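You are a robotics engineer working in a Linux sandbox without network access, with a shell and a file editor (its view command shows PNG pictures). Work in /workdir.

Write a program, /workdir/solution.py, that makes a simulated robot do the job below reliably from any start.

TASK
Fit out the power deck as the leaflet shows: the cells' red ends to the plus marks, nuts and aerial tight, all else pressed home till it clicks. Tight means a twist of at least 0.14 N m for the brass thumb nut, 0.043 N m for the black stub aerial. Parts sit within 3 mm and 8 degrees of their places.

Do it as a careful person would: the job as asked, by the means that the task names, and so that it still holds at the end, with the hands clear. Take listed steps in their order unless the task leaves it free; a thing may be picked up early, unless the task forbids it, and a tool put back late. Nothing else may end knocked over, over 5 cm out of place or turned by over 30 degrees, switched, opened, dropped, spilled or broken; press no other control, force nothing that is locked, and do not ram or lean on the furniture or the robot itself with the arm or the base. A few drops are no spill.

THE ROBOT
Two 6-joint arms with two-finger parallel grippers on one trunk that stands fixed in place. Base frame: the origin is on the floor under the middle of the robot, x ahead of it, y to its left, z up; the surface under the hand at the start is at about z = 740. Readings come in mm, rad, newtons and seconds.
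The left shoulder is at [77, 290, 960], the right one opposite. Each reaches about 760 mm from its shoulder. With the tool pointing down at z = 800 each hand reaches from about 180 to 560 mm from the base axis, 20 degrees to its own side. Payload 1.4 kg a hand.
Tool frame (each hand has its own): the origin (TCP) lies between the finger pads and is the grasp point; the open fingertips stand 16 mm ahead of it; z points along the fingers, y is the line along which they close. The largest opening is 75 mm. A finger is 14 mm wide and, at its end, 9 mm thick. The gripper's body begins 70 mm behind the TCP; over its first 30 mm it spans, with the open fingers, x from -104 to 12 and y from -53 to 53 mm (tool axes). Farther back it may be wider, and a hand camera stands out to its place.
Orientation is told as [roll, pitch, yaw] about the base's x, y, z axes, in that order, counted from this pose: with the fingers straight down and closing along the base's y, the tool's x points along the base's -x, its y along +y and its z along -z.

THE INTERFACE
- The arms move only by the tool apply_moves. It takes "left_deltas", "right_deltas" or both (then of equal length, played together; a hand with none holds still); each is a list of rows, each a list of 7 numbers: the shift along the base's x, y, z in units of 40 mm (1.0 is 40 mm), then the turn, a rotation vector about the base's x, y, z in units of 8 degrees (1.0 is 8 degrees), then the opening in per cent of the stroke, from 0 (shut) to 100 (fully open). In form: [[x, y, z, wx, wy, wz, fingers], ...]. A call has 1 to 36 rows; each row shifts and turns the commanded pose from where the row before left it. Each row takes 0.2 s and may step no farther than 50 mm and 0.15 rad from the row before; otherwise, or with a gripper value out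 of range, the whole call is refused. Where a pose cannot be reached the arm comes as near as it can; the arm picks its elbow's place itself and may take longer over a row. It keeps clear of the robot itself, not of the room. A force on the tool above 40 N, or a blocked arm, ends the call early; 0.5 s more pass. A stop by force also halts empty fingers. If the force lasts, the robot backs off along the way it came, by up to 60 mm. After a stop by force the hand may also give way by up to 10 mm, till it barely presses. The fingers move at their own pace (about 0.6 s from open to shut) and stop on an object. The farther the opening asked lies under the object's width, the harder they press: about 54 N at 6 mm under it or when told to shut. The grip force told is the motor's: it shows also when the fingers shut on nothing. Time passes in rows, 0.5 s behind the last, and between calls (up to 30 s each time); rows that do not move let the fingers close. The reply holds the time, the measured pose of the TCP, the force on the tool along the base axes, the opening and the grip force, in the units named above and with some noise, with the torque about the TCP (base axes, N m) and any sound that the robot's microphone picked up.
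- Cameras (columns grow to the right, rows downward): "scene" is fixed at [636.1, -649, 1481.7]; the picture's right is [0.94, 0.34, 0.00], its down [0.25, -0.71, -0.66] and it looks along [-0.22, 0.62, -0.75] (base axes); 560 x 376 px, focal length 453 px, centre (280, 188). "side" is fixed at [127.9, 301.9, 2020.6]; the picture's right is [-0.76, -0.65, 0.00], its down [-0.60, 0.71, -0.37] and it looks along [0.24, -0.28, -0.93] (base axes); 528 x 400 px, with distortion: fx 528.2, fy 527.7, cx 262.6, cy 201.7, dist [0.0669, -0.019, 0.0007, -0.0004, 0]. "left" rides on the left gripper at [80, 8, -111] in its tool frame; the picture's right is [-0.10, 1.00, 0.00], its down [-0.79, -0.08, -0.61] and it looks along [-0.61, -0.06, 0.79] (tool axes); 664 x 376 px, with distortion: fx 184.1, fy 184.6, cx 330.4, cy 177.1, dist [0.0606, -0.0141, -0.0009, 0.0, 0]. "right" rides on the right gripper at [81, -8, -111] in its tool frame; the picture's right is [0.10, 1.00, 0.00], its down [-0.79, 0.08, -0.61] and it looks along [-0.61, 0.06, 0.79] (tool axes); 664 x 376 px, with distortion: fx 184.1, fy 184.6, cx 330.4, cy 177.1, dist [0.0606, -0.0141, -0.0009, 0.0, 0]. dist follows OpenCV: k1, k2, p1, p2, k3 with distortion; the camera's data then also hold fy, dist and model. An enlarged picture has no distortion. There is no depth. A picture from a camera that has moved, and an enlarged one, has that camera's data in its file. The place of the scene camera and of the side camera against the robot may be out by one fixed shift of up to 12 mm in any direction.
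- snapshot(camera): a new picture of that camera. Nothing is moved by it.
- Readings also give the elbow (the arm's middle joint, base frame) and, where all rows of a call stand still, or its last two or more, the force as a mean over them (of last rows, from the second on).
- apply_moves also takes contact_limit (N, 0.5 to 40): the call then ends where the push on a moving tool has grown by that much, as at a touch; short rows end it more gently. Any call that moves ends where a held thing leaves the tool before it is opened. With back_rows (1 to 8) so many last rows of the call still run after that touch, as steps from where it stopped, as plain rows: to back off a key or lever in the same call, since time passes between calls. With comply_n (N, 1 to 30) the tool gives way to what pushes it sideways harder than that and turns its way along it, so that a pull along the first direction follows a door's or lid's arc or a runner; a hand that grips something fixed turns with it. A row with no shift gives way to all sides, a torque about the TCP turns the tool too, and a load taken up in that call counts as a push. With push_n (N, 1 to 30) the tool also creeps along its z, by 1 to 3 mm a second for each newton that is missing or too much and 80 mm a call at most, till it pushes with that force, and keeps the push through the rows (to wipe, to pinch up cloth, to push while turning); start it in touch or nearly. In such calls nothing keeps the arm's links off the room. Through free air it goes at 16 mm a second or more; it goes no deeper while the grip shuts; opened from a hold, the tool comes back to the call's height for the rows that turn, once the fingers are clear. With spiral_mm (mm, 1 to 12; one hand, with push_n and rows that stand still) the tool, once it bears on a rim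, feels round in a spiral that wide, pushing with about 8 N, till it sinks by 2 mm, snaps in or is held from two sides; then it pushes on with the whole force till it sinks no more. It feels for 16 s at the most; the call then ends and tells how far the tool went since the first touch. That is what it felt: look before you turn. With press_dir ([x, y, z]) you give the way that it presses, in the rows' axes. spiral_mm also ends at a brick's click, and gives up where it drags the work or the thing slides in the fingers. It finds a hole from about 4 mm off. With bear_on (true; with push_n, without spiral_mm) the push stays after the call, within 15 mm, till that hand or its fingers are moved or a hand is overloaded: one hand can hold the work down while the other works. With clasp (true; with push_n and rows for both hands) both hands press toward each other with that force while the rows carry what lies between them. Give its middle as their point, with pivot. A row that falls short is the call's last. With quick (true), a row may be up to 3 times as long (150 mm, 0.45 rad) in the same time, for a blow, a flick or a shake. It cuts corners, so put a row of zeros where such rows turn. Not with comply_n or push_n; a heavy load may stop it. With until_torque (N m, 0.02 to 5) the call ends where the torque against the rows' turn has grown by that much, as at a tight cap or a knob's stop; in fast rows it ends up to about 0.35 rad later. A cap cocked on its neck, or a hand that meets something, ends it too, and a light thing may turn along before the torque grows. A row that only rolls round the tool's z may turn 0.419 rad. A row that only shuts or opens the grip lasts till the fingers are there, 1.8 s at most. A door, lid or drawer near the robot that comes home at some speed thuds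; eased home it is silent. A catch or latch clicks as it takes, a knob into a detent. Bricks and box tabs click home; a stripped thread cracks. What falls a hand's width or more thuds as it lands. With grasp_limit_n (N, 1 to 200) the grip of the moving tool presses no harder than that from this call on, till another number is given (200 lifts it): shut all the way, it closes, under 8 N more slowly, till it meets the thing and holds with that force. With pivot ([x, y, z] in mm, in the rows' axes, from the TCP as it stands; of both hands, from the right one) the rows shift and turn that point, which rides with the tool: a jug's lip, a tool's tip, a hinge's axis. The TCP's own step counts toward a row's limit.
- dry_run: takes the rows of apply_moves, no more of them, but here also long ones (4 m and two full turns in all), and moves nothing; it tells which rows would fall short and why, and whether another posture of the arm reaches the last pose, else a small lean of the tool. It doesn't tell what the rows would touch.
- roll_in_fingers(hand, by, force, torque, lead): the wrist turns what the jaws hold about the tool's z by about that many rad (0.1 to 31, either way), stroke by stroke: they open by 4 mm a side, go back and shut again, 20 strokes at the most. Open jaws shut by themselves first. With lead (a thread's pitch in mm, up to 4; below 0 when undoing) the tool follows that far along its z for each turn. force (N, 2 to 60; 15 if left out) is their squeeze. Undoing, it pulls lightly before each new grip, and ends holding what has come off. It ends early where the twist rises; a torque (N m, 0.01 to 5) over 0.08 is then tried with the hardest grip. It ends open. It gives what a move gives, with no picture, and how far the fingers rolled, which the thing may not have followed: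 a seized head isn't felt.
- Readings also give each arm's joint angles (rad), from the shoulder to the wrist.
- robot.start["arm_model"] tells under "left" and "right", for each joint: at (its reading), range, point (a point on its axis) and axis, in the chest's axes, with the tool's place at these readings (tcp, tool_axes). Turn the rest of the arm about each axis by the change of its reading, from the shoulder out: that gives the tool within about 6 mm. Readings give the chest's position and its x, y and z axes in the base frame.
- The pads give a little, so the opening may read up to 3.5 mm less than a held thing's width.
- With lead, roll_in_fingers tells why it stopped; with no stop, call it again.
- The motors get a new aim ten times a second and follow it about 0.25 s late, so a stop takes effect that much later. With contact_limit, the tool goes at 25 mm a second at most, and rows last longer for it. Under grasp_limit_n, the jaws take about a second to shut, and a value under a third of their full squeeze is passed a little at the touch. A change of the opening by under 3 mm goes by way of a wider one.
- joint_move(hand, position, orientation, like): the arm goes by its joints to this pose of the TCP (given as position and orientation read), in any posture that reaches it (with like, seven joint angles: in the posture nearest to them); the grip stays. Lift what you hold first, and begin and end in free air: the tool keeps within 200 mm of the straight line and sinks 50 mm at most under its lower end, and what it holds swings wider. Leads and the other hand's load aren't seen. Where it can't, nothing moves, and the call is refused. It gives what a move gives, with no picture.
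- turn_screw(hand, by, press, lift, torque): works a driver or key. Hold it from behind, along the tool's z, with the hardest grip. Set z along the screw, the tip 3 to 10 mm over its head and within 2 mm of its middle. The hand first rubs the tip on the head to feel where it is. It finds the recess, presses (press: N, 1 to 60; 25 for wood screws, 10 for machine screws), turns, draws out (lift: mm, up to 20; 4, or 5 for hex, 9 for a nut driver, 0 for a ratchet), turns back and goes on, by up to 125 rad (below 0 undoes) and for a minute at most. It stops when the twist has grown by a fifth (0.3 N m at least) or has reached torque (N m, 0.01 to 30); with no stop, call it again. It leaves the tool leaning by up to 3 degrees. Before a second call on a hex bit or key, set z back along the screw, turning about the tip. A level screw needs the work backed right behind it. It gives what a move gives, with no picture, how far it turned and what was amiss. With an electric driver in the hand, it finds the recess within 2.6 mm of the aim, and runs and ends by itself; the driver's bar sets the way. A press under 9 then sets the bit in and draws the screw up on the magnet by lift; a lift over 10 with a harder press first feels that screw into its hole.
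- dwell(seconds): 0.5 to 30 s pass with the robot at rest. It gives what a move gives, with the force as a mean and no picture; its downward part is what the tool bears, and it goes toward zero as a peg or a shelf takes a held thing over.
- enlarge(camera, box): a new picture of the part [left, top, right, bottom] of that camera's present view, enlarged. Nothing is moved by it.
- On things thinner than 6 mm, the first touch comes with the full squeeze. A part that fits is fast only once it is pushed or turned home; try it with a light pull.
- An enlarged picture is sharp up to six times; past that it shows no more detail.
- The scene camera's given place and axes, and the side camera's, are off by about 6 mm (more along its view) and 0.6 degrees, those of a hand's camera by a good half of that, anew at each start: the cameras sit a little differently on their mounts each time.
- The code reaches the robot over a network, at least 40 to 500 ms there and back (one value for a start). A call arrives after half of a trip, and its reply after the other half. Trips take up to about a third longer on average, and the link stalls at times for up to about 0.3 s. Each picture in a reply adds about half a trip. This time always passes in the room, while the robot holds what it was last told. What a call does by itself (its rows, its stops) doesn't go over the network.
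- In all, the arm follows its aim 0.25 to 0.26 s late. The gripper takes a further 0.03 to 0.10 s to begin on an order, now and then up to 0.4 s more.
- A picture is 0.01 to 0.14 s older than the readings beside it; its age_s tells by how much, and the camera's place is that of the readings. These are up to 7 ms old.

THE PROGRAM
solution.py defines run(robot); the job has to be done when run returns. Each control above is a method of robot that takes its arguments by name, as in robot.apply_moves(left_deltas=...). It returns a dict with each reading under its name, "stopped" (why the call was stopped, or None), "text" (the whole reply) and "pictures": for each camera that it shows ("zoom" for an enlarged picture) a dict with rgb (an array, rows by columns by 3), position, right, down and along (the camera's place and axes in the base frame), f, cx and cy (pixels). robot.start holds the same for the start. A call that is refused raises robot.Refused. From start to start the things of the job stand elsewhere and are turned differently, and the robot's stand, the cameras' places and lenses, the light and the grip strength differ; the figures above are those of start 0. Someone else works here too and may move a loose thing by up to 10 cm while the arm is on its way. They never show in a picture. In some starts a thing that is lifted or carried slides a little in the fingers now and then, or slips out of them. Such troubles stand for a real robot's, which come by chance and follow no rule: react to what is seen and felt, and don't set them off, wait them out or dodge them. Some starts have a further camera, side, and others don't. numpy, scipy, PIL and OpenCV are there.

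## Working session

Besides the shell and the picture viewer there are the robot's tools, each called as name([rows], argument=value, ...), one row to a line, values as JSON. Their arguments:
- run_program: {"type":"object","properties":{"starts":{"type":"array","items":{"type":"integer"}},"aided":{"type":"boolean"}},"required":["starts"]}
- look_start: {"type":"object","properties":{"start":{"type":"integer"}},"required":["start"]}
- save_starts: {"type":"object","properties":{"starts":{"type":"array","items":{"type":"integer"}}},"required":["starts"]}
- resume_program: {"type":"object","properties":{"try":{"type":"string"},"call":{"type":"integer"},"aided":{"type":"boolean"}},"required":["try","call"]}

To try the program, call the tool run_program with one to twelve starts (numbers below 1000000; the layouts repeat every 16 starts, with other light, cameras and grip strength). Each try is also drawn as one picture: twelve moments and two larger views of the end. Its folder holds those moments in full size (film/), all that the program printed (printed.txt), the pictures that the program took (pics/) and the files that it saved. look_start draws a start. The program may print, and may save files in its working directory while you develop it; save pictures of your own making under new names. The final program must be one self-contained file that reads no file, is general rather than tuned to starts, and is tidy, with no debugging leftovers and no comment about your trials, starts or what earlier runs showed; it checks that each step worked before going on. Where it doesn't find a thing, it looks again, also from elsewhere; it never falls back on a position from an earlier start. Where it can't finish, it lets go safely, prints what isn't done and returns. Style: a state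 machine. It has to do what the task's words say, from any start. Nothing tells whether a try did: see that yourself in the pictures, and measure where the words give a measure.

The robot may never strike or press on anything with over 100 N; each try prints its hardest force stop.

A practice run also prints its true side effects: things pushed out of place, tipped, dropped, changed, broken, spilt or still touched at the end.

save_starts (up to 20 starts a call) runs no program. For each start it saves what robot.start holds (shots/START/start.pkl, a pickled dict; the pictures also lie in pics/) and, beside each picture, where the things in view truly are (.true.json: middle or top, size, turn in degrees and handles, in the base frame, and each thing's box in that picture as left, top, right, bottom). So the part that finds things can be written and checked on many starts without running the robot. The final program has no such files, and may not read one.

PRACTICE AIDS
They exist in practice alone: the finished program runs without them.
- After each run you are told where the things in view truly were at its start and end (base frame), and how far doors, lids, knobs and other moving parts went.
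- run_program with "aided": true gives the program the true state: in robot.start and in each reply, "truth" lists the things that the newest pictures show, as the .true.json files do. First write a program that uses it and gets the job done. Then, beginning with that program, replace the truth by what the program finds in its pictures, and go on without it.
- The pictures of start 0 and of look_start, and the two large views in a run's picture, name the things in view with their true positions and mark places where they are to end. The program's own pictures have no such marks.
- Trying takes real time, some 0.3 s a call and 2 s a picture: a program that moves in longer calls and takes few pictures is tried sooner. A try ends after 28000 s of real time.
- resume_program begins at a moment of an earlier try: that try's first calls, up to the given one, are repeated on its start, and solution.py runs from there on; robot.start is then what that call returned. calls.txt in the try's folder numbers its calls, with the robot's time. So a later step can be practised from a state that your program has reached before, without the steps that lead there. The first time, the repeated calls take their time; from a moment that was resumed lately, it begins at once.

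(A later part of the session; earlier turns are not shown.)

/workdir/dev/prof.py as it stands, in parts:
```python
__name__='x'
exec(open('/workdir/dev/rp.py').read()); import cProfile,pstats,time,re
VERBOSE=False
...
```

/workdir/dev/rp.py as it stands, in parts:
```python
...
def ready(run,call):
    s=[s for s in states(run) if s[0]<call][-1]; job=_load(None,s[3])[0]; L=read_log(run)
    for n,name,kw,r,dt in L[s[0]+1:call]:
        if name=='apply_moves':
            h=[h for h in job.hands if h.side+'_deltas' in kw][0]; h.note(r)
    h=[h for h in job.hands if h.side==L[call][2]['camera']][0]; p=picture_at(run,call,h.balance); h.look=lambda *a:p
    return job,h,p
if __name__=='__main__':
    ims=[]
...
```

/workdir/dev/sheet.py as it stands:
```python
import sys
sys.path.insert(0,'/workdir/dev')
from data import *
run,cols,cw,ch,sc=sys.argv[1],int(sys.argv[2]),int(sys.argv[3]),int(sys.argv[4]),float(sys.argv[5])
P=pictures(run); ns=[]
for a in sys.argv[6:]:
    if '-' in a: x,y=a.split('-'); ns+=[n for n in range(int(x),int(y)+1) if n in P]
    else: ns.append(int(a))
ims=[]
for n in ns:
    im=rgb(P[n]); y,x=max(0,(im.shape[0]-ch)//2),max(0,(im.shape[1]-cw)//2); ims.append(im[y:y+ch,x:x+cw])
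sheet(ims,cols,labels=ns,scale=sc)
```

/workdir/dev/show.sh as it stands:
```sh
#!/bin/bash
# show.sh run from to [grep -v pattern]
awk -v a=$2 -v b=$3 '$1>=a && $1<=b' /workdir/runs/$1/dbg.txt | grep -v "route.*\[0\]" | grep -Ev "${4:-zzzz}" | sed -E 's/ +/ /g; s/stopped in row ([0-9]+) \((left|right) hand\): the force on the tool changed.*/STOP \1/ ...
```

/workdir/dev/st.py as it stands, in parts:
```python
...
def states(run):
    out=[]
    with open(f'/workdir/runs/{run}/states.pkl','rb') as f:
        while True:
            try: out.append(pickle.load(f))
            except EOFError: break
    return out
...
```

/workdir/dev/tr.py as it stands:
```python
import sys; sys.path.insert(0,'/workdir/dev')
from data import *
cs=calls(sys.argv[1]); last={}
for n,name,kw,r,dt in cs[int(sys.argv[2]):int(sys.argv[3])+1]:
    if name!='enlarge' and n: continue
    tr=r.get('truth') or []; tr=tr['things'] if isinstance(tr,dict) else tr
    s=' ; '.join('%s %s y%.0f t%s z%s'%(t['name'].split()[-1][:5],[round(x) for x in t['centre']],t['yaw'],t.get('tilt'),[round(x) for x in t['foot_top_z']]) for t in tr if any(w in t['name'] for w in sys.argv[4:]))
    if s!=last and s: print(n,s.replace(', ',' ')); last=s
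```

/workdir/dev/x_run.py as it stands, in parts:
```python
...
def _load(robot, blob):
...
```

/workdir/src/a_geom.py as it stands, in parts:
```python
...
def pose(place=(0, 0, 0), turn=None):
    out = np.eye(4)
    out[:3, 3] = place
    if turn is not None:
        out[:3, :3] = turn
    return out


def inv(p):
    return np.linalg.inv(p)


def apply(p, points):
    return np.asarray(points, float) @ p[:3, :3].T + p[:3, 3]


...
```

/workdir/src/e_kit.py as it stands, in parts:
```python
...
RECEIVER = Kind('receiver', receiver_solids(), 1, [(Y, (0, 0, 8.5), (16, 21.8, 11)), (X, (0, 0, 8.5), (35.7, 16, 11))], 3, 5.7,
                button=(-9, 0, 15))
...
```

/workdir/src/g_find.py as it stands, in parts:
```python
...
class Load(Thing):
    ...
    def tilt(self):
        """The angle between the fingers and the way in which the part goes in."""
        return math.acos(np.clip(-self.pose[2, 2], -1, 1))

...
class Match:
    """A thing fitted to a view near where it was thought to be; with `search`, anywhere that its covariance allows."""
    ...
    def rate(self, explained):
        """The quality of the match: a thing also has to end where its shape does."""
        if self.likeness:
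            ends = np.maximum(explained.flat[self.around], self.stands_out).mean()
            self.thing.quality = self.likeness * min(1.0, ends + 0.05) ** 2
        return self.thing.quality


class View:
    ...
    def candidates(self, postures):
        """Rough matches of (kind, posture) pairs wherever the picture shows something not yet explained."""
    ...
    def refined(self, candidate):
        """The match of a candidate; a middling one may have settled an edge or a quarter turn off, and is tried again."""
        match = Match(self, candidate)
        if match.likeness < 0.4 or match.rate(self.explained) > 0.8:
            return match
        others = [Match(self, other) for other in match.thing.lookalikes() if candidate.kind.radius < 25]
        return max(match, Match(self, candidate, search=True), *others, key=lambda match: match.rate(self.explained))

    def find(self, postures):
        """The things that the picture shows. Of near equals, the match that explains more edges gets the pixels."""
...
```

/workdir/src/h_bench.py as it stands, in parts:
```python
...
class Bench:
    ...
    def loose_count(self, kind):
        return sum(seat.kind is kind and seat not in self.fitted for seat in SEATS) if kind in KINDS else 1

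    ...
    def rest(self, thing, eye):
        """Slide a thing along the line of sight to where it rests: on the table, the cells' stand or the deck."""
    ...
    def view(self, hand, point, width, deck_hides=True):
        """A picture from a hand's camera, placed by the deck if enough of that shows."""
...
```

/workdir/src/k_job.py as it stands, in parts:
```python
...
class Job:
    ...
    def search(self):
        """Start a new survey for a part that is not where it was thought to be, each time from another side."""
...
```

```bash
cd /workdir && export OPENBLAS_NUM_THREADS=1 && cat > dev/gaps.py <<'E'
import sys,re,glob,collections,numpy as np
G=collections.defaultdict(list); C=collections.defaultdict(list); H=collections.defaultdict(list); Q=collections.defaultdict(list)
for f in sorted(glob.glob('/workdir/runs/%s_*/dbg.txt'%sys.argv[1])):
    kind=None; first=False; obs=''
    for l in open(f):
        if ' observe ' in l: obs=l
        if m:=re.search(r'plan (.*?) (left|right) tilt.*width ([\d.]+) .*up \[(.*)\] ?(rough)?',l):
            if 'replan' in l: continue
            kind,w,rough=m[1],float(m[3]),m[5]
            q=re.search(r"'%s', ([\d.]+)"%kind,obs)
            if q: Q[kind].append(float(q[1]))
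        elif m:=re.search(r'close ([\d.]+)',l): C[kind].append(round(float(m[1]),2))
        elif (m:=re.search(r'pick miss.*gap ([\d.]+)',l)):
            if not rough: G[kind,w].append(round(float(m[1])-w,1))
            first=True
        elif (m:=re.search(r'held ([\d.]+)',l)) and first: H[kind].append(round(float(m[1]),2)); first=False
for name,D in (('gap',G),('quality',Q),('close',C),('held',H)):
    print(name)
    for k,v in D.items(): v=sorted(v); print('  ',k,len(v),v[:7],'..',v[len(v)//2],'..',v[-4:])
E
python3 dev/gaps.py 024; W=200 dev/show.sh 024_start295 587 750 'sight|route|stroke |see |observe.*\[\]|   push' | head -70;  python3 dev/tr.py 024_start295 0 750 fuse | cut -c1-200 | head -30
```

```text
gap
   ('board', 47.3) 9 [-1.6, -1.5, -1.3, -1.3, -1.3, -1.2, -1.1] .. -1.3 .. [-1.2, -1.1, -1.1, -1.1]
   ('thumb nut', 22.2) 37 [-22.1, -2.3, -2.2, -2.2, -2.1, -2.1, -2.1] .. -1.8 .. [-1.6, -1.6, -1.5, -1.5]
   ('cell', 18.0) 29 [-2.1, -2.0, -2.0, -1.9, -1.9, -1.9, -1.9] .. -1.8 .. [-1.6, -1.6, -1.5, -1.5]
   ('clamp', 16.0) 13 [-1.3, -1.3, -1.2, -1.2, -1.2, -1.1, -1.1] .. -1.1 .. [-1.0, -0.9, -0.9, -0.8]
   ('charger', 13.9) 10 [-3.2, -1.5, -1.4, -1.4, -1.4, -1.3, -1.2] .. -1.3 .. [-1.2, -1.2, -1.1, -1.1]
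   ('driver', 13.9) 39 [-13.8, -1.6, -1.6, -1.6, -1.5, -1.5, -1.5] .. -1.3 .. [0.8, 0.9, 6.8, 10.6]
   ('blue fuse', 18.9) 20 [-1.6, -1.5, -1.5, -1.5, -1.5, -1.4, -1.4] .. -1.3 .. [-1.2, -1.2, -1.1, -1.1]
   ('red fuse', 18.9) 20 [-1.4, -1.4, -1.4, -1.4, -1.4, -1.4, -1.4] .. -1.3 .. [-1.2, -1.1, -1.1, -1.1]
   ('relay', 15.8) 16 [-1.4, -1.4, -1.4, -1.3, -1.3, -1.3, -1.2] .. -1.2 .. [-1.2, -1.0, -1.0, -0.9]
   ('receiver', 21.8) 11 [-1.4, -1.4, -1.4, -1.0, -0.9, -0.9, -0.8] .. -0.9 .. [-0.7, -0.7, -0.5, 0.2]
   ('arming link', 12.0) 13 [-1.8, -1.5, -1.4, -1.4, -1.4, -1.4, -1.4] .. -1.4 .. [-1.3, -1.3, -1.3, -1.2]
   ('aerial', 13.8) 20 [-1.9, -1.7, -1.7, -1.7, -1.6, -1.6, -1.6] .. -1.5 .. [-1.3, -1.3, -1.2, -0.8]
   ('charger', 29.8) 5 [-1.2, -1.2, -1.2, -1.0, -1.0] .. -1.2 .. [-1.2, -1.2, -1.0, -1.0]
   ('relay', 17.8) 3 [-1.4, -1.2, -1.1] .. -1.2 .. [-1.4, -1.2, -1.1]
   ('receiver', 35.7) 10 [-1.0, -0.9, -0.8, -0.8, -0.8, -0.8, -0.7] .. -0.8 .. [-0.7, -0.5, -0.5, -0.3]
   ('board', 45.7) 3 [-1.6, -1.3, -1.2] .. -1.3 .. [-1.6, -1.3, -1.2]
quality
   board 12 [0.61, 0.68, 0.69, 0.71, 0.72, 0.72, 0.73] .. 0.73 .. [0.76, 0.79, 0.81, 0.82]
   thumb nut 41 [0.83, 0.84, 0.87, 0.88, 0.88, 0.88, 0.9] .. 0.95 .. [1.0, 1.0, 1.0, 1.0]
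   cell 30 [0.71, 0.71, 0.71, 0.76, 0.8, 0.8, 0.81] .. 0.98 .. [1.0, 1.0, 1.0, 1.0]
   clamp 19 [0.81, 0.84, 0.87, 0.9, 0.91, 0.95, 0.95] .. 0.96 .. [1.0, 1.0, 1.0, 1.0]
   charger 16 [0.63, 0.69, 0.77, 0.79, 0.82, 0.83, 0.84] .. 0.86 .. [0.95, 0.95, 0.99, 0.99]
   driver 48 [0.3, 0.33, 0.41, 0.63, 0.68, 0.71, 0.72] .. 0.85 .. [0.93, 0.95, 0.97, 1.0]
   blue fuse 25 [0.62, 0.63, 0.77, 0.78, 0.8, 0.84, 0.84] .. 0.93 .. [1.0, 1.0, 1.0, 1.0]
   red fuse 21 [0.77, 0.86, 0.86, 0.88, 0.94, 0.95, 0.96] .. 0.99 .. [1.0, 1.0, 1.0, 1.0]
   relay 22 [0.75, 0.75, 0.83, 0.84, 0.86, 0.87, 0.88] .. 0.95 .. [0.98, 0.98, 0.99, 1.0]
   receiver 23 [0.66, 0.69, 0.75, 0.75, 0.75, 0.78, 0.82] .. 0.85 .. [0.95, 0.95, 0.95, 1.0]
   arming link 14 [0.72, 0.73, 0.73, 0.73, 0.75, 0.77, 0.77] .. 0.79 .. [0.84, 0.85, 0.88, 0.91]
   aerial 22 [0.62, 0.79, 0.82, 0.82, 0.83, 0.83, 0.85] .. 0.89 .. [0.9, 0.9, 0.91, 1.0]
close
   board 12 [0.63, 0.71, 0.73, 0.73, 0.74, 0.74, 0.75] .. 0.75 .. [0.77, 0.78, 0.79, 0.8]
   thumb nut 41 [0.02, 0.06, 0.49, 0.57, 0.58, 0.62, 0.65] .. 0.72 .. [0.79, 0.81, 0.85, 0.87]
   cell 30 [0.58, 0.58, 0.63, 0.7, 0.72, 0.72, 0.78] .. 0.9 .. [0.94, 0.95, 0.98, 1.0]
   clamp 19 [0.03, 0.51, 0.59, 0.6, 0.62, 0.72, 0.81] .. 0.87 .. [0.97, 0.97, 0.97, 1.0]
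   charger 23 [0.06, 0.08, 0.11, 0.13, 0.21, 0.34, 0.44] .. 0.87 .. [0.94, 0.94, 0.95, 0.96]
   driver 60 [0.05, 0.07, 0.09, 0.11, 0.11, 0.13, 0.15] .. 0.76 .. [0.9, 0.91, 0.92, 0.96]
   blue fuse 25 [0.12, 0.4, 0.52, 0.57, 0.61, 0.62, 0.66] .. 0.72 .. [0.9, 0.9, 0.9, 0.93]
   red fuse 21 [0.44, 0.51, 0.52, 0.55, 0.56, 0.59, 0.61] .. 0.72 .. [0.86, 0.87, 0.89, 0.89]
   relay 22 [0.56, 0.78, 0.8, 0.82, 0.82, 0.83, 0.86] .. 0.88 .. [0.97, 0.97, 0.97, 0.99]
   receiver 23 [0.28, 0.49, 0.58, 0.72, 0.73, 0.77, 0.79] .. 0.85 .. [0.91, 0.92, 0.94, 0.96]
   arming link 14 [0.72, 0.72, 0.73, 0.74, 0.76, 0.77, 0.77] .. 0.78 .. [0.79, 0.82, 0.84, 0.87]
   aerial 22 [0.33, 0.37, 0.73, 0.75, 0.77, 0.8, 0.8] .. 0.83 .. [0.86, 0.86, 0.87, 0.87]
held
   board 12 [0.51, 0.53, 0.62, 0.62, 0.64, 0.64, 0.65] .. 0.65 .. [0.66, 0.68, 0.7, 0.72]
   thumb nut 32 [0.43, 0.46, 0.47, 0.5, 0.52, 0.53, 0.53] .. 0.58 .. [0.75, 0.87, 0.88, 0.89]
   cell 29 [0.38, 0.41, 0.49, 0.5, 0.52, 0.52, 0.52] .. 0.65 .. [0.73, 0.76, 0.77, 0.78]
   clamp 14 [0.23, 0.33, 0.71, 0.75, 0.79, 0.8, 0.82] .. 0.85 .. [0.92, 0.93, 0.93, 0.99]
   charger 15 [0.28, 0.51, 0.6, 0.62, 0.63, 0.68, 0.72] .. 0.72 .. [0.85, 0.89, 0.89, 0.92]
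   driver 29 [0.17, 0.54, 0.56, 0.6, 0.62, 0.63, 0.66] .. 0.7 .. [0.77, 0.77, 0.78, 0.79]
   blue fuse 21 [0.06, 0.07, 0.42, 0.53, 0.64, 0.67, 0.68] .. 0.75 .. [0.8, 0.82, 0.94, 0.96]
   red fuse 20 [0.16, 0.47, 0.49, 0.53, 0.56, 0.63, 0.64] .. 0.77 .. [0.87, 0.88, 0.9, 0.96]
   relay 17 [0.68, 0.72, 0.72, 0.74, 0.76, 0.76, 0.76] .. 0.8 .. [0.93, 0.93, 0.93, 0.96]
   receiver 20 [0.44, 0.57, 0.58, 0.59, 0.61, 0.62, 0.63] .. 0.68 .. [0.84, 0.89, 0.9, 0.92]
   arming link 12 [0.07, 0.42, 0.48, 0.48, 0.48, 0.49, 0.5] .. 0.5 .. [0.52, 0.55, 0.55, 0.6]
   aerial 18 [0.52, 0.63, 0.67, 0.67, 0.7, 0.7, 0.72] .. 0.74 .. [0.77, 0.8, 0.83, 0.89]
587 result driver 0.82 [-0.17 -0.09 0.31] [ 0.49 0.41 -0. ] True
587 == choose t 1448.6 cpu 259
594 observe right [335. 100. -9.] [('red fuse', 0.85)]
596 observe right [325. -30. -9.] [('relay', 0.33)]
598 observe right [ 45. 120. -9.] [('relay', 0.91), ('aerial', 0.9)]
600 observe right [50. 0. -9.] [('arming link', 0.91)]
602 observe right [50. 5. -9.] [('arming link', 0.9)]
611 observe left [-150. 5. -9.] [('receiver', 0.94)]
613 observe left [ -85. -165. -9.] [('arming link', 0.72), ('relay', 0.38)]
621 observe left [-300. -95. -9.] [('receiver', 0.8)]
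629 == choose t 1570.5 cpu 303
632 observe right [305. 235. -9.] [('aerial', 0.86), ('blue fuse', 0.31)]
634 observe right [385. 130. -9.] [('red fuse', 0.95)]
636 observe right [ 90. 275. -9.] [('relay', 0.96)]
638 observe right [340. -25. -9.] [('relay', 0.31)]
640 observe right [110. 50. -9.] [('relay', 0.95), ('aerial', 0.88)]
642 observe right [55. 15. -9.] [('arming link', 0.89)]
644 observe right [60. 10. -9.] [('arming link', 0.86)]
654 observe right [480. 70. -9.] [('relay', 0.33)]
659 observe left [-135. -30. -9.] [('receiver', 0.94)]
662 observe right [200. 40. -9.] [('red fuse', 1.0)]
665 observe left [-95. 5. -9.] [('receiver', 0.96)]
667 observe left [-115. -155. -9.] [('arming link', 0.81)]
683 == choose t 1741.5 cpu 353
686 observe right [321.36 238.08 -5.92] [('blue fuse', 0.31)]
688 observe right [310. 235. -9.] [('blue fuse', 0.63)]
688 == choose t 1757.8 cpu 358
690 observe right [321.41 238.91 -6.03] [('blue fuse', 0.62)]
690 plan blue fuse right tilt 15.0 cost 13.22 seat None width 24.74 [-6.21 8.96 14.97] 0.3 rank 0 up [-1. 0. 0.] rough
692 close 0.79 0.89 [ 2.42 0.07 -1.79 -0.27 -2.19 0.3 ] lowest -1.16
703 pick miss [-0.26 0.6 1.12] touch True True gap 0.0 [-0.29 0.11 0.54]
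705 == choose t 1796.1 cpu 366
707 observe right [320.93 240.01 -7.38] [('blue fuse', 0.63)]
707 plan blue fuse right tilt 45.0 cost 14.45 seat None width 19.93 [ 5.61 10.83 15.69] 0.3 rank 0 up [-1. 0. 0.] rough
709 close 0.76 0.83 [ 1.96 -2.65 -2.71 -0.41 -1.11 1.57] lowest -2.64
715 pick miss [-1.23 0.62 -9.27] touch True True gap 26.0 [ 5.3 0.7 -1.5]
717 == choose t 1826.5 cpu 374
719 observe right [379.47 301.63 -8.72] [('blue fuse', 0.8)]
719 plan blue fuse right tilt 30.0 cost 16.25 seat None width 22.03 [-2.09 9.62 19.86] 0.3 rank 0 up [-1. 0. 0.] rough
721 close 0.83 0.89 [ 1.26 0.7 -2.07 -1.3 0.09 0.1 ] lowest -1.67
731 pick miss [0.11 0.08 0.2 ] touch True True gap 18.0 [2.69 0.08 0.35]
734 held 0.06 0.45 [ 8.84 -1.18 5.05 0.7 0.42 0.33] 18.0 False
734 held 0.07 0.47 [ 2.55 -2.02 10.66 -7.71 -5.6 5.1 ] 18.0 False
739 down -2.28
742 == choose t 1879.7 cpu 390
744 observe right [171.11 83.26 -8.49] [('red fuse', 1.0), ('blue fuse', 1.0)]
744 plan blue fuse right tilt 41.25 cost 4.03 seat [ -4. -16. 1.7] width 18.9 [-4.53 -0. 26.3 ] 0.3 rank None up [-1. 0. 0.] 
746 close 0.12 0.69 [-0.32 2.76 20.39 0.41 9.16 11.48] lowest 20.71
746 rivals [np.float64(0.1), np.float64(0.16), np.float64(0.11)]
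746 == choose t 1890.5 cpu 397
748 observe right [167.78 81.16 -5.99] [('red fuse', 1.0), ('blue fuse', 0.33)]
748 GIVE UP many tries
748 == choose t 1899.4 cpu 399
750 observe right [306.87 127.69 -6.05] [('aerial', 0.89), ('red fuse', 0.88), ('relay', 0.31)]
750 plan red fuse right tilt 90.0 cost 7.37 seat None width 18.9 [13.7 0. 14. ] 0.3 rank 0 up [-1. -0. 0.] 
0 fuse [509 -268 743] y58 t90 z[740 746] ; fuse [619 -281 743] y-4 t90 z[740 746]
707 fuse [509 -268 743] y58 t90 z[740 746] ; fuse [678 -337 743] y-136 t90 z[740 746]
734 fuse [509 -268 743] y58 t90 z[740 746] ; fuse [462 -130 768] y68 t94 z[765 772]
744 fuse [509 -268 743] y58 t90 z[740 746] ; fuse [462 -128 743] y-144 t90 z[740 746]
746 fuse [509 -268 743] y58 t90 z[740 746] ; fuse [393 -126 743] y-142 t90 z[740 746]
```

```bash
cd /workdir && export OPENBLAS_NUM_THREADS=1 && python3 dev/rp.py 024_start295:632 024_start295:686 024_start295:688 024_start295:690 2>&1 | grep -E "fuse"; cp pics/m.png pics/m2.png; python3 dev/sheet.py 024_start295 2 664 376 1.0 692 707 709 719
```

```text
   blue fuse [321. 238.  -6.] score 1.00 agree 1.00 like 1.00 q 0.31 215 support 103
   red fuse [308. 129.  -7.] score 0.92 agree 0.88 like 0.32 q 0.32 89 support 39
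   blue fuse [321. 238.  -6.] score 0.99 agree 0.99 like 0.99 q 0.31 215 support 102
   red fuse [308. 129.  -8.] score 0.80 agree 0.72 like 0.53 q 0.53 162 support 53
   blue fuse [321. 239.  -6.] score 0.99 agree 0.98 like 0.98 q 0.63 215 support 101
   blue fuse [321. 238.  -7.] score 0.99 agree 0.99 like 0.99 q 0.62 215 support 102
```

View /workdir/pics/m2.png

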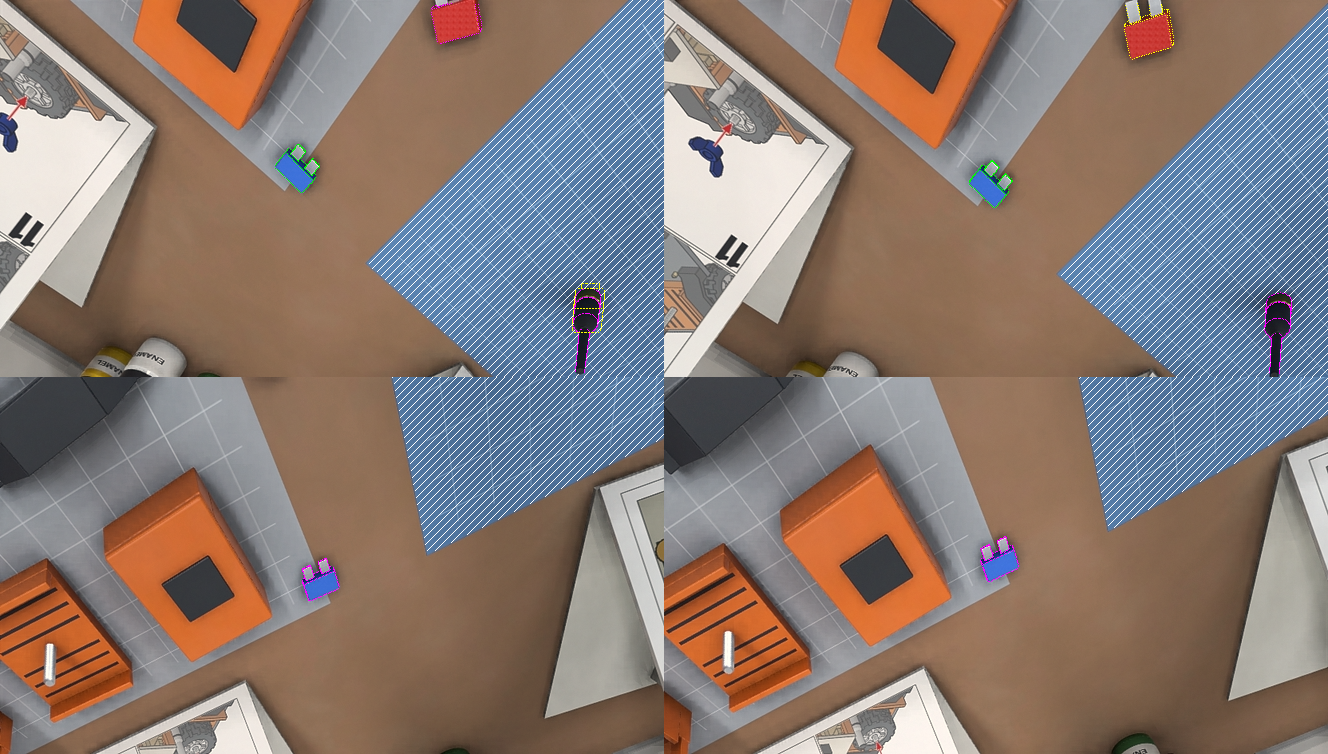

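View /workdir/pics/m.png

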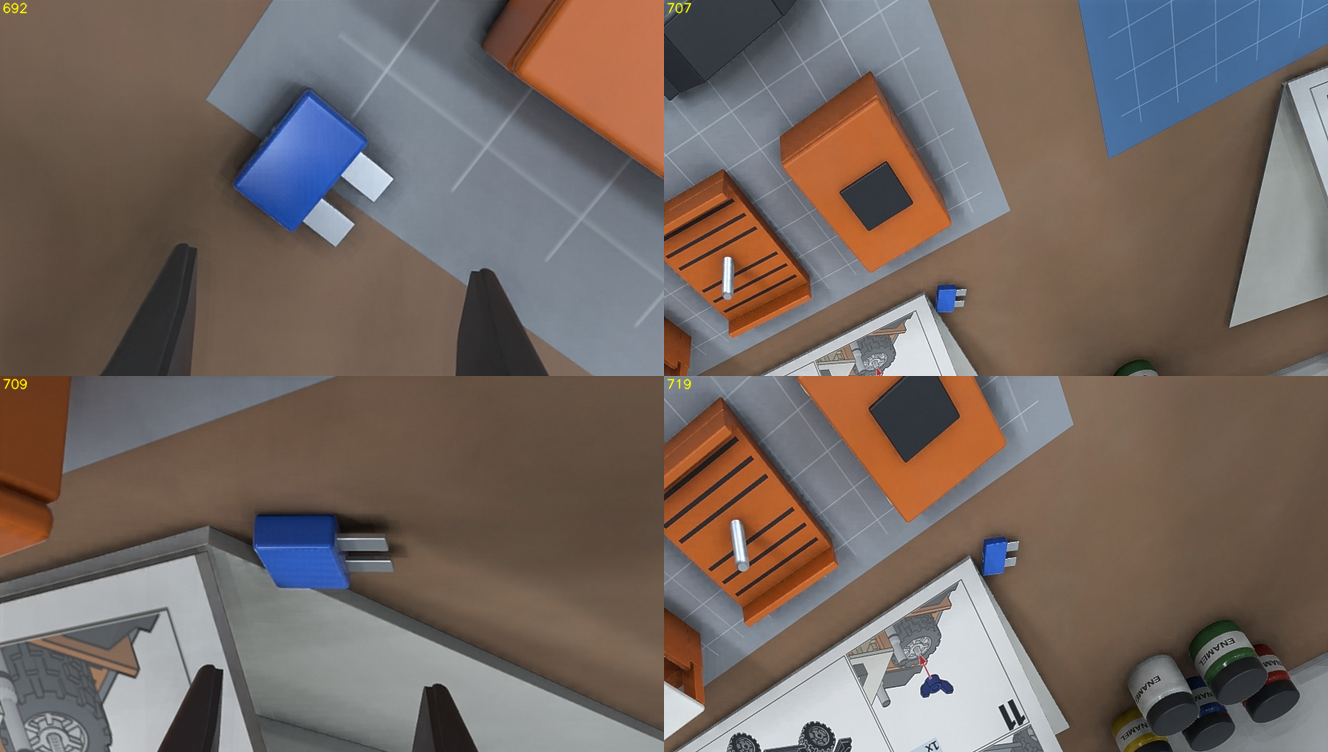

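```bash
cd /workdir && for r in runs/024_*; do echo $r $(stat -c %w $r/dbg.txt | cut -c12-19) $(stat -c %y $r/dbg.txt | cut -c12-19) $(stat -c %y $r/film.png | cut -c12-19); done; nproc; head -5 runs/024_start264/calls.txt | cut -c1-250; grep -c snap runs/024_start264/calls.txt; ls runs/024_start264; W=200 dev/show.sh 024_start283 869 1056 'sight|route|stroke |see |observe.*\[\]|   push|==' | head -70;  python3 dev/tr.py 024_start283 869 1056 receiver | cut -c1-200 | head -30
```

```text
runs/024_start259 22:55:44 00:01:59 00:00:00
runs/024_start264 22:55:24 23:50:54 00:00:00
runs/024_start273 22:55:50 23:53:57 00:00:00
runs/024_start283 22:55:43 00:07:32 00:00:00
runs/024_start295 22:54:57 00:08:33 00:00:00
runs/024_start319 22:55:24 00:07:14 00:00:00
runs/024_start320 22:55:18 23:58:11 00:00:00
runs/024_start345 22:55:50 23:53:06 00:00:00
runs/024_start354 22:54:57 23:53:01 00:00:00
runs/024_start358 22:55:23 23:52:05 00:00:00
runs/024_start364 22:54:58 23:49:23 00:00:00
runs/024_start365 22:54:58 23:47:02 00:00:00
2
1 0.1 s enlarge
2 1.9 s enlarge
3 7.4 s apply_moves
4 7.7 s enlarge
5 9.0 s apply_moves
0
calls.txt
dbg.txt
film
film.png
log.pkl
pics
printed.txt
solution.py
states.pkl
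869 result relay 0.92 [-0.1 0.24 0.28] [-0.29 0.44 -0.05] True
872 observe left [-197.03 192.65 1.65] [('receiver', 0.82)]
872 plan receiver left tilt 7.5 cost 5.87 seat None width 21.8 [ 1.11 -0. 22.43] -1.5 rank 0 up [0. 0. 1.] 
874 close 0.94 0.96 [-0.93 0.05 1.89 0.9 0.67 0.34] lowest 1.92
882 pick miss [-0.38 0.68 0.17] touch False False gap 20.9 [-0.11 -0.15 0.35]
885 held 0.62 0.87 [-0.37 0.03 0.44 -0.13 -0. 0.51] 20.9 False
889 down 1.64
894 observe left [-194.2 -0.09 3.08] [('receiver', 0.87)]
894 plan receiver left tilt 0.0 cost 8.64 seat [ 30. -33. 0.] width 21.8 [-0. -2.2 25.71] 0.3 rank None up [-0. -0. 1.] 
896 close 0.85 0.92 [-1.34 -0.39 1.01 0.82 0.78 -0.24] lowest 0.76
904 pick miss [0.31 0.5 0.91] touch False False gap 22.0 [-1.4 0.35 0.62]
908 observe left [-192.41 -0.94 2.43] [('receiver', 0.75)]
908 plan receiver left tilt 97.5 cost 12.41 seat None width 35.7 [8.43 0. 7.39] 0.3 rank 2 up [0. 1. 0.] 
910 close 0.28 0.45 [-1.63 0.97 -1.08 1.14 1.11 -1.89] lowest -0.62
910 rivals [np.float64(0.17), np.float64(0.23), np.float64(0.16), np.float64(0.56), np.float64(0.33)]
910 plan receiver left tilt 112.5 cost 12.56 seat None width 35.7 [6.35 0. 6.75] 0.3 rank 2 up [-0. 0.64 -0.77] 
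912 close 0.49 0.72 [ 4.79 -3.99 -2.5 4.41 5.9 0.56] lowest 1.58
912 rivals [np.float64(0.24), np.float64(0.5), np.float64(0.34)]
912 plan receiver left tilt 120.0 cost 12.7 seat None width 35.7 [5.86 0. 6.75] 0.3 rank 2 up [ 0.01 0.53 -0.85] 
914 close 0.58 0.76 [-2.76 0.93 -1.44 0.8 -1.44 -0.28] lowest -0.26
914 rivals [np.float64(0.28), np.float64(0.51), np.float64(0.2)]
925 pick miss [ 0.09 -0.92 1.51] touch True True gap 34.9 [ 0.39 -0.53 0.1 ]
928 held 0.67 0.84 [-1.58 0.04 0.97 0.25 0. 0.25] 34.9 False
931 down 2.7
936 observe left [-117.81 108.95 4.93] [('receiver', 0.69), ('driver', 0.33), ('receiver', 0.43)]
936 plan receiver left tilt 142.5 cost 19.08 seat None width 35.7 [0.83 0. 8.76] 0.3 rank 1 up [ 0.29 -0.01 -0.96] 
938 close 0.85 0.96 [ 0.22 1.25 0.06 -1.61 2.95 -0.72] lowest 0.62
944 pick miss [-0.21 -0.43 0.61] touch False False gap 35.2 [-0.28 0.28 0.57]
948 held 0.68 0.94 [-0.83 -0.26 0.39 -1.97 0.75 2.01] 35.2 False
952 down 2.35
957 observe left [-184.04 -57.84 4.74] [('receiver', 1.0)]
957 plan receiver left tilt 97.5 cost 16.87 seat None width 35.7 [ 8.43 -0. 7.39] 0.3 rank 1 up [ 0. -1. -0.] 
959 close 0.96 0.97 [-0.03 -0.78 -1.02 -1.36 0.97 -0.35] lowest -0.67
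968 pick miss [-0.77 0.39 0.83] touch True True gap 34.9 [ 0.29 -0.08 -0.07]
971 held 0.72 0.84 [ 0.7 0.03 -2.39 -0.01 -0. 0.17] 34.9 False
975 down 1.32
980 observe left [-130. 195.1 3.25] [('arming link', 0.91), ('receiver', 0.9)]
980 plan receiver left tilt 97.5 cost 20.37 seat None width 35.7 [ 8.43 -0. 7.39] 0.3 rank 1 up [ 0. -1. 0.] 
982 close 0.91 0.94 [ 0.5 -0.08 -0.42 -0.3 -0.78 0.7 ] lowest -0.28
992 pick miss [0.68 0.33 1.96] touch True True gap 34.9 [-1. 0.56 0.36]
995 held 0.92 1.0 [-1.82 0.06 -1.23 -0.08 3.47 0.44] 34.9 False
1000 down -1.2
1005 observe left [-131.51 195.77 0.77] [('receiver', 0.92)]
1005 plan receiver left tilt 97.5 cost 23.87 seat None width 35.7 [ 8.43 -0. 7.39] 0.3 rank 1 up [ 0. -1. 0.] 
1007 close 0.9 0.93 [ 0.59 0.77 -0.11 -1.55 -0.24 -0.16] lowest 0.04
1016 pick miss [0.19 0.25 2.55] touch True True gap 35.0 [-0.14 -0.01 -0.1 ]
1019 held 0.89 1.0 [-2.1 0.02 -1.49 0.11 3.64 0.07] 35.0 False
1024 down -0.92
1029 observe left [-128.45 195.34 1.04] [('receiver', 0.95)]
1029 plan receiver left tilt 97.5 cost 27.37 seat None width 35.7 [ 8.43 -0. 7.39] 0.3 rank 1 up [-0. -1. -0.] 
1031 close 0.92 0.94 [ 0.19 0.17 -0.4 -0.3 -0.73 -0.81] lowest -0.21
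1042 pick miss [-0.06 0.41 2.13] touch True True gap 35.2 [ 0.19 -0.03 0.18]
1045 held 0.9 1.0 [-1.66 0.04 -0.95 -0.03 3.59 0.31] 35.2 False
1049 down -0.52
1054 observe left [-130.42 196.42 1.42] [('receiver', 0.93)]
1054 GIVE UP many tries
869 recei [522 187 750] y-143 t0 z[740 761]
885 recei [329 186 767] y61 t0 z[756 777]
894 recei [331 183 750] y61 t0 z[740 761]
928 recei [441 111 774] y0 t51 z[759 789]
936 recei [434 143 749] y5 t167 z[734 763]
948 recei [274 177 767] y147 t110 z[752 781]
957 recei [277 180 751] y151 t90 z[740 762]
971 recei [525 118 772] y150 t90 z[761 783]
980 recei [525 119 751] y151 t90 z[740 762]
995 recei [525 119 772] y150 t90 z[761 783]
1005 recei [527 122 751] y150 t90 z[740 762]
1019 recei [524 121 771] y151 t90 z[760 782]
1029 recei [527 118 751] y150 t90 z[740 762]
1045 recei [524 120 771] y150 t90 z[759 782]
1054 recei [529 121 751] y151 t90 z[740 762]
```

```bash
cd /workdir && export OPENBLAS_NUM_THREADS=1 && cat dev/st.py dev/pl.py; python3 dev/rp.py 024_start283:894 024_start283:908  2>&1 | grep -E "receiver"; cp pics/m.png pics/m2.png; python3 dev/sheet.py 024_start283 2 664 376 1.0 896 910 912 914; cat > /tmp/a.py <<'E'
exec(open('/workdir/dev/st.py').read())
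for call in (872,894):
    s=[s for s in states('024_start283') if s[0]<=call][-1]; job=_load(None,s[3])[0]; b=job.bench
    print([(t.kind.name,apply(inv(b.deck),t.middle).round().tolist(),round(float(t.quality),2)) for t in b.things])
E
python3 /tmp/a.py
```

```text
import sys,glob,pickle; sys.path.insert(0,'/workdir/dev')
from data import *
for f in sorted(glob.glob('/workdir/'+__import__('os').environ.get('SRC','src')+'/[a-z]_*.py')): exec(compile(open(f).read(),f,'exec'))
exec(open('/workdir/dev/log.py').read()); exec(open('/workdir/dev/x_run.py').read())
def log(*a):
    if VERBOSE and not (isinstance(a[0],str) and a[0]=='sight'): print(*a)
VERBOSE=True
def states(run):
    out=[]
    with open(f'/workdir/runs/{run}/states.pkl','rb') as f:
        while True:
            try: out.append(pickle.load(f))
            except EOFError: break
    return out
def job_at(run,call,name=None):
    s=[s for s in states(run) if s[0]<=call and name in (None,s[1])][-1]; print('state',s[:3])
    return _load(None,s[3])[0]
def picture_at(run,n,balance=1.0,P={}):
    if run not in P: P[run]=pictures(run)
    m=dict(P[run][n]['meta']); m['rgb']=rgb(P[run][n]); return Picture(m,balance)
def overlay(p,items,name='/workdir/pics/m.png',scale=1.5):
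    im=cv2.resize(p.rgb.clip(0,255).astype(np.uint8),None,fx=scale,fy=scale,interpolation=cv2.INTER_CUBIC)
    for k,(shape,where) in enumerate(items):
        o=Outline(p,shape,where)
        if len(o):
            for x,y in (o.project(where)[1]+.5)*scale: cv2.circle(im,(int(x),int(y)),0,[(255,0,255),(0,255,0),(255,255,0)][k%3],1)
    if name: cv2.imwrite(name,im[:,:,::-1])
    return im
# pl.py run:call : replan from a saved 'plan' state
exec(open('/workdir/dev/st.py').read()); import time, os
for a in sys.argv[1:]:
    run,call=a.split(':'); job=job_at(run,int(call),'plan'); job.part.felt_rise=None; job.part.puts=[]
    job.part.tries=1; job.part.mishaps=job.part.mishaps[:int(os.environ.get('M',0))] if 'os' in globals() else []
    t=time.time(); print(job.thing.middle, job.thing.pose[2,:3]); job.move=None; job.plan(); m=job.move
    if m: 
        tool=m.start@m.grasp.tool; end=m.goal@m.grasp.held; print('   tool z',tool[:3,2],'y',tool[:3,1],'margin %.2f'%m.hand.model.margin(tool),'goal',m.goal[:3,3],'up',m.goal[2,:3],'end z',end[:3,2],'open',m.grasp.opening,'gcost',round(m.grasp.cost,2),'%.1fs'%(time.time()-t))
   receiver [-193.    0.    3.] score 0.91 agree 0.87 like 0.87 q 0.87 267 support 120
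   receiver [-327.  128.   -0.] score 0.52 agree 0.28 like 0.28 q 0.14 346 support 35
   receiver [-193.    0.    2.] score 0.92 agree 0.89 like 0.89 q 0.89 267 support 124
   receiver [-326.  125.    2.] score 0.56 agree 0.32 like 0.32 q 0.16 344 support 47
[('stand', [-4.0, 160.0, -1.0], 0.82), ('driver', [-28.0, 15.0, 16.0], 0.31), ('driver', [118.0, 117.0, 3.0], 0.41), ('aerial', [211.0, 65.0, 22.0], 0.88), ('driver', [-23.0, 17.0, 23.0], 0.33), ('arming link', [81.0, 230.0, 8.0], 0.89), ('receiver', [-197.0, 192.0, 2.0], 0.82)]
[('stand', [-4.0, 160.0, -1.0], 0.82), ('driver', [-28.0, 15.0, 16.0], 0.31), ('driver', [118.0, 117.0, 3.0], 0.41), ('aerial', [211.0, 65.0, 22.0], 0.88), ('driver', [-23.0, 17.0, 23.0], 0.33), ('arming link', [81.0, 230.0, 8.0], 0.89), ('receiver', [-193.0, 0.0, 1.0], 0.87)]
```

View /workdir/pics/m2.png

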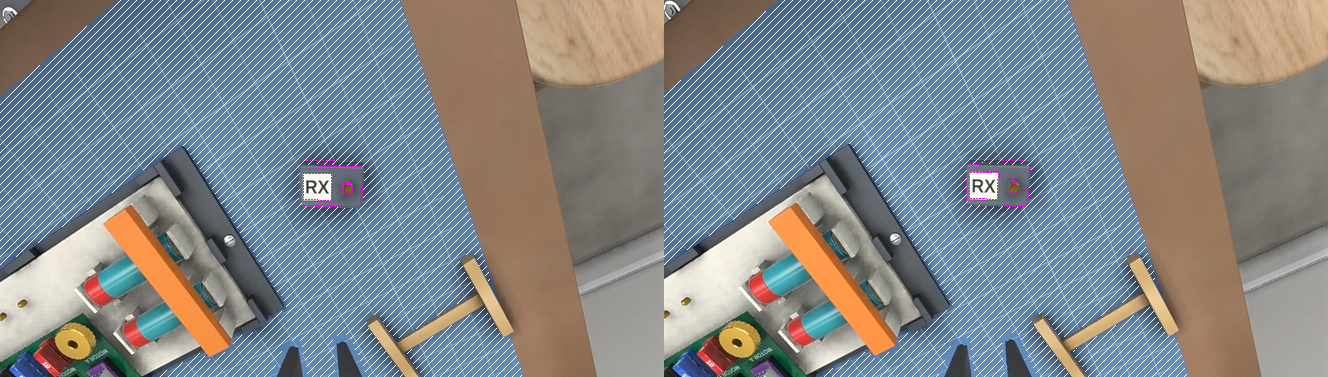

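View /workdir/pics/m.png

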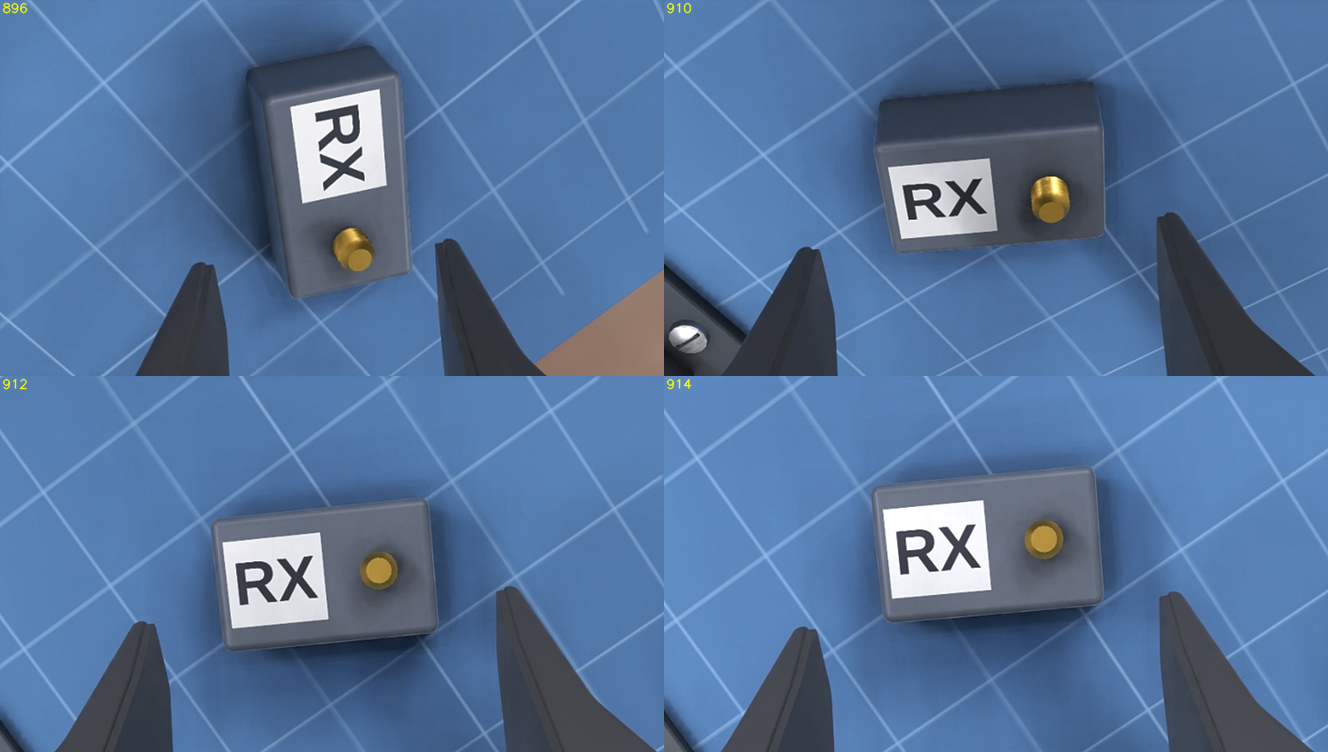

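```bash
cd /workdir && export OPENBLAS_NUM_THREADS=1 && cat dev/x_run.py | head -70; cat > /tmp/a.py <<'E'
import sys; sys.argv=['x']
src=open('/workdir/dev/rp.py').read().split("if __name__")[0]; exec(src)
job,h,p=ready('024_start283',908); b=job.bench
print([(k.name,q.rest[2,:3].round(1).tolist()) for k,q in job.postures if k is RECEIVER])
v=b.view(h,None,0); post=[(k,q) for k,q in job.postures if b.loose_count(k)]
for t in v.candidates(post):
    m=Match(v,t); m.rate(v.explained); r=v.refined(t); r.rate(v.explained)
    print(t.kind.name,t.pose[2,:3].round(1),round(t.quality,2),'|',round(m.thing.quality,2),round(m.fit.support),'|',round(r.thing.quality,2),round(r.fit.support),r.thing.pose[2,:3].round(1))
print([(t.kind.name,t.quality,t.pose[2,:3].round(1)) for t in v.find(post)])
E
python3 /tmp/a.py; grep -n "class Posture" -A48 src/d_vision.py
```

```text
# dev driver: logs states, keeps a pickled job for resume_program
import io as _io, os as _os, zlib as _zlib, base64 as _b64
_SEATS = list(SEATS)
class _P(_pickle.Pickler):
    def persistent_id(s, o):
        if isinstance(o, Logged): return ('robot',)
        if isinstance(o, Kind): return ('kind', o.name)
        if isinstance(o, Shape): return ('shape',)
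        if isinstance(o, Seat): return ('seat', _SEATS.index(o))
        if isinstance(o, Posture): return ('none',)
        if isinstance(o, type) and o.__module__ == __name__: return ('class', o.__name__)
        if isinstance(o, np.ndarray) and o.dtype == np.uint8 and o.ndim == 3: return ('zeros', o.shape)
    def reducer_override(s, o):
        return NotImplemented
def _dump(job, state):
    b = _io.BytesIO(); places = job.bench.places; job.bench.places = None
    _P(b).dump((job, state.__name__)); job.bench.places = places
    with open('states.pkl', 'ab') as f: _pickle.dump((_R[0].n - 1, state.__name__, job.part and job.part.kind.name, _zlib.compress(b.getvalue())), f)
def _load(robot, blob):
    kinds = {k.name: k for k in globals().values() if isinstance(k, Kind)}
    class U(_pickle.Unpickler):
        def persistent_load(s, p):
            return robot if p[0] == 'robot' else _SEATS[p[1]] if p[0] == 'seat' else kinds[p[1]] if p[0] == 'kind' else globals()[p[1]] if p[0] == 'class' else np.zeros(p[1], np.uint8) if p[0] == 'zeros' else None
    job, name = U(_io.BytesIO(_zlib.decompress(blob))).load()
    job.bench.places = Bench(job.bench.deck).places; job.bench.set_fitted(None, None)
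    for h in job.hands: getattr(h.model, 'set_errors', id)(h.model.errors)
    for t in job.bench.things + [job.thing] * bool(job.thing): t.__dict__.setdefault('runners_up', [])
    if not hasattr(job.bench, 'mat'): job.bench.mat = np.zeros_like(job.bench.seen)
    fresh = Job.__new__(Job); fresh.__dict__.update(_fresh(robot, job)); fresh.__dict__.update({k: v for k, v in job.__dict__.items() if k != 'postures'})
    return fresh, name
def _fresh(robot, job):
    global Hand
    H = Hand; Hand = lambda *a: None
    try: return Job(robot).__dict__
    finally: Hand = H
RESUME = None
def _begin(robot):
    if RESUME is None:
        job = Job(robot); return job, job.find_deck
    job, name = _load(robot, _b64.b64decode(RESUME)); return job, getattr(job, name)
def run(robot):
    job, state = _begin(robot)
    if hasattr(job, 'setup'): job.setup(robot)
    while state:
        name = getattr(state, '__name__', 'recover')
        if job.bench and name not in ('survey', 'recover'): _dump(job, state)
        if name == 'choose': log('== choose  t', max(h.time for h in job.hands), 'cpu', round(_time.process_time()))
        try: state = state()
        except (Trouble, robot.Refused) as trouble: state = functools.partial(job.recover, trouble)
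        except Exception as e:
            import traceback; log(traceback.format_exc()); print('CRASH', repr(e)[:80]); job.troubles += 10; state = functools.partial(job.recover, e)
    log('END', job.failure, [s.kind.name for s in job.empty_seats], 'ear', job.ear.clicks, job.ear.pops); print('END', job.failure, len(job.empty_seats))
[('receiver', [0.0, 0.0, 1.0])]
receiver [0. 0. 1.] 0.48 | 0.89 124 | 0.89 124 [-0.  0.  1.]
driver [0. 0. 1.] 0.38 | 0.17 46 | 0.17 46 [-0.  -0.1  1. ]
arming link [0. 0. 1.] 0.25 | 0.04 74 | 0.04 74 [ 0.  -0.1  1. ]
driver [0. 0. 1.] 0.25 | 0.19 50 | 0.19 50 [-0.1  0.   1. ]
aerial [0. 0. 1.] 0.24 | 0.17 30 | 0.17 30 [-0.  0.  1.]
driver [0. 0. 1.] 0.24 | 0.18 33 | 0.18 33 [-0.1 -0.   1. ]
driver [0. 0. 1.] 0.2 | 0.08 9 | 0.08 9 [ 0.1 -0.   1. ]
receiver [0. 0. 1.] 0.19 | 0.16 47 | 0.16 47 [-0.   0.2  1. ]
driver [0. 0. 1.] 0.17 | 0.05 16 | 0.05 16 [0. 0. 1.]
[('receiver', np.float64(0.8858347589460187), array([-0.,  0.,  1.]))]
296:class Posture:
297-    """One way in which a shape can rest on the table, with templates to find it by."""
298-
299-    def __init__(self, shape, rest, turns):
300-        self.shape, self.rest, self.turns, self.templates = shape, rest, np.asarray(turns), {}
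301-        self.height = apply(rest, shape.corners)[:, 2].max()
302-
303-    def seen_from(self, elevation):
304-        """Edge points, their tangents, surface points and their colours at each turn, for an eye toward +x."""
305-        if elevation not in self.templates:
306-            shape, rows, views = self.shape, [], {}
307-            for turn in self.turns:
308-                near = round(turn / 0.26)
309-                if near not in views:
310-                    eye = apply(inv(self.rest) @ pose(turn=rot_z(-0.26 * near) @ rot_y(-elevation)), [350, 0, 0])
311-                    points, _, weight, _ = shape.edges_from(eye)
312-                    edge = by_weight(weight, 250)
313-                    edge = edge[~shape.hides(points[edge], eye)]
314-                    edge = edge[by_weight(np.ones(len(edge)), 56)]
315-                    surface, solids = shape.surface_from(eye, 40)
316-                    views[near] = points[edge], points[edge] + 0.1 * shape.tangents[edge], surface, shape.colours[solids]
317-                where = pose(turn=rot_z(turn)) @ self.rest
318-                rows.append([*(apply(where, points) for points in views[near][:3]), views[near][3]])
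319-            self.templates[elevation] = [np.array(column) for column in zip(*rows)]
320-        return self.templates[elevation]
321-
322-    def match(self, cues, camera, pixel):
323-        """The best score and pose of this posture round a pixel."""
324-        picture = cues.picture
325-        place = ground(picture, camera, pixel, TABLE_Z + self.height / 2) - [0, 0, self.height / 2]
326-        eye = unit(camera[:3, 3] - place)
327-        facing = rot_z(math.atan2(eye[1], eye[0]))
328-        *points, colours = self.seen_from(round(math.asin(eye[2]) / 0.17) * 0.17)
329-        edge, ahead, surface = (picture.pixels(apply(inv(camera) @ pose(place, facing), p)) for p in points)
330-        scores = cues.colour_match(surface, colours)
331-        if scores.max() < 0.3:
332-            return 0.0, None
333-        scores *= cues.edge_match(edge, (ahead - edge)[..., ::-1] * [1, -1])
334-        turn, row, column = np.unravel_index(scores.argmax(), scores.shape)
335-        pixel = pixel + (np.array([column, row]) - cues.reach) * cues.shrink
336-        place = ground(picture, camera, pixel, TABLE_Z + self.height / 2) - [0, 0, self.height / 2]
337-        return float(scores.max()), pose(place, facing @ rot_z(self.turns[turn])) @ self.rest
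338-
339-
340-def ground(picture, camera, pixels, z=TABLE_Z):
341-    """Where the rays through pixels come down to a height."""
342-    rays = picture.rays(pixels) @ camera[:3, :3].T
343-    return camera[:3, 3] + rays * (z - camera[2, 3]) / np.minimum(rays[..., 2:], -1e-3)
```

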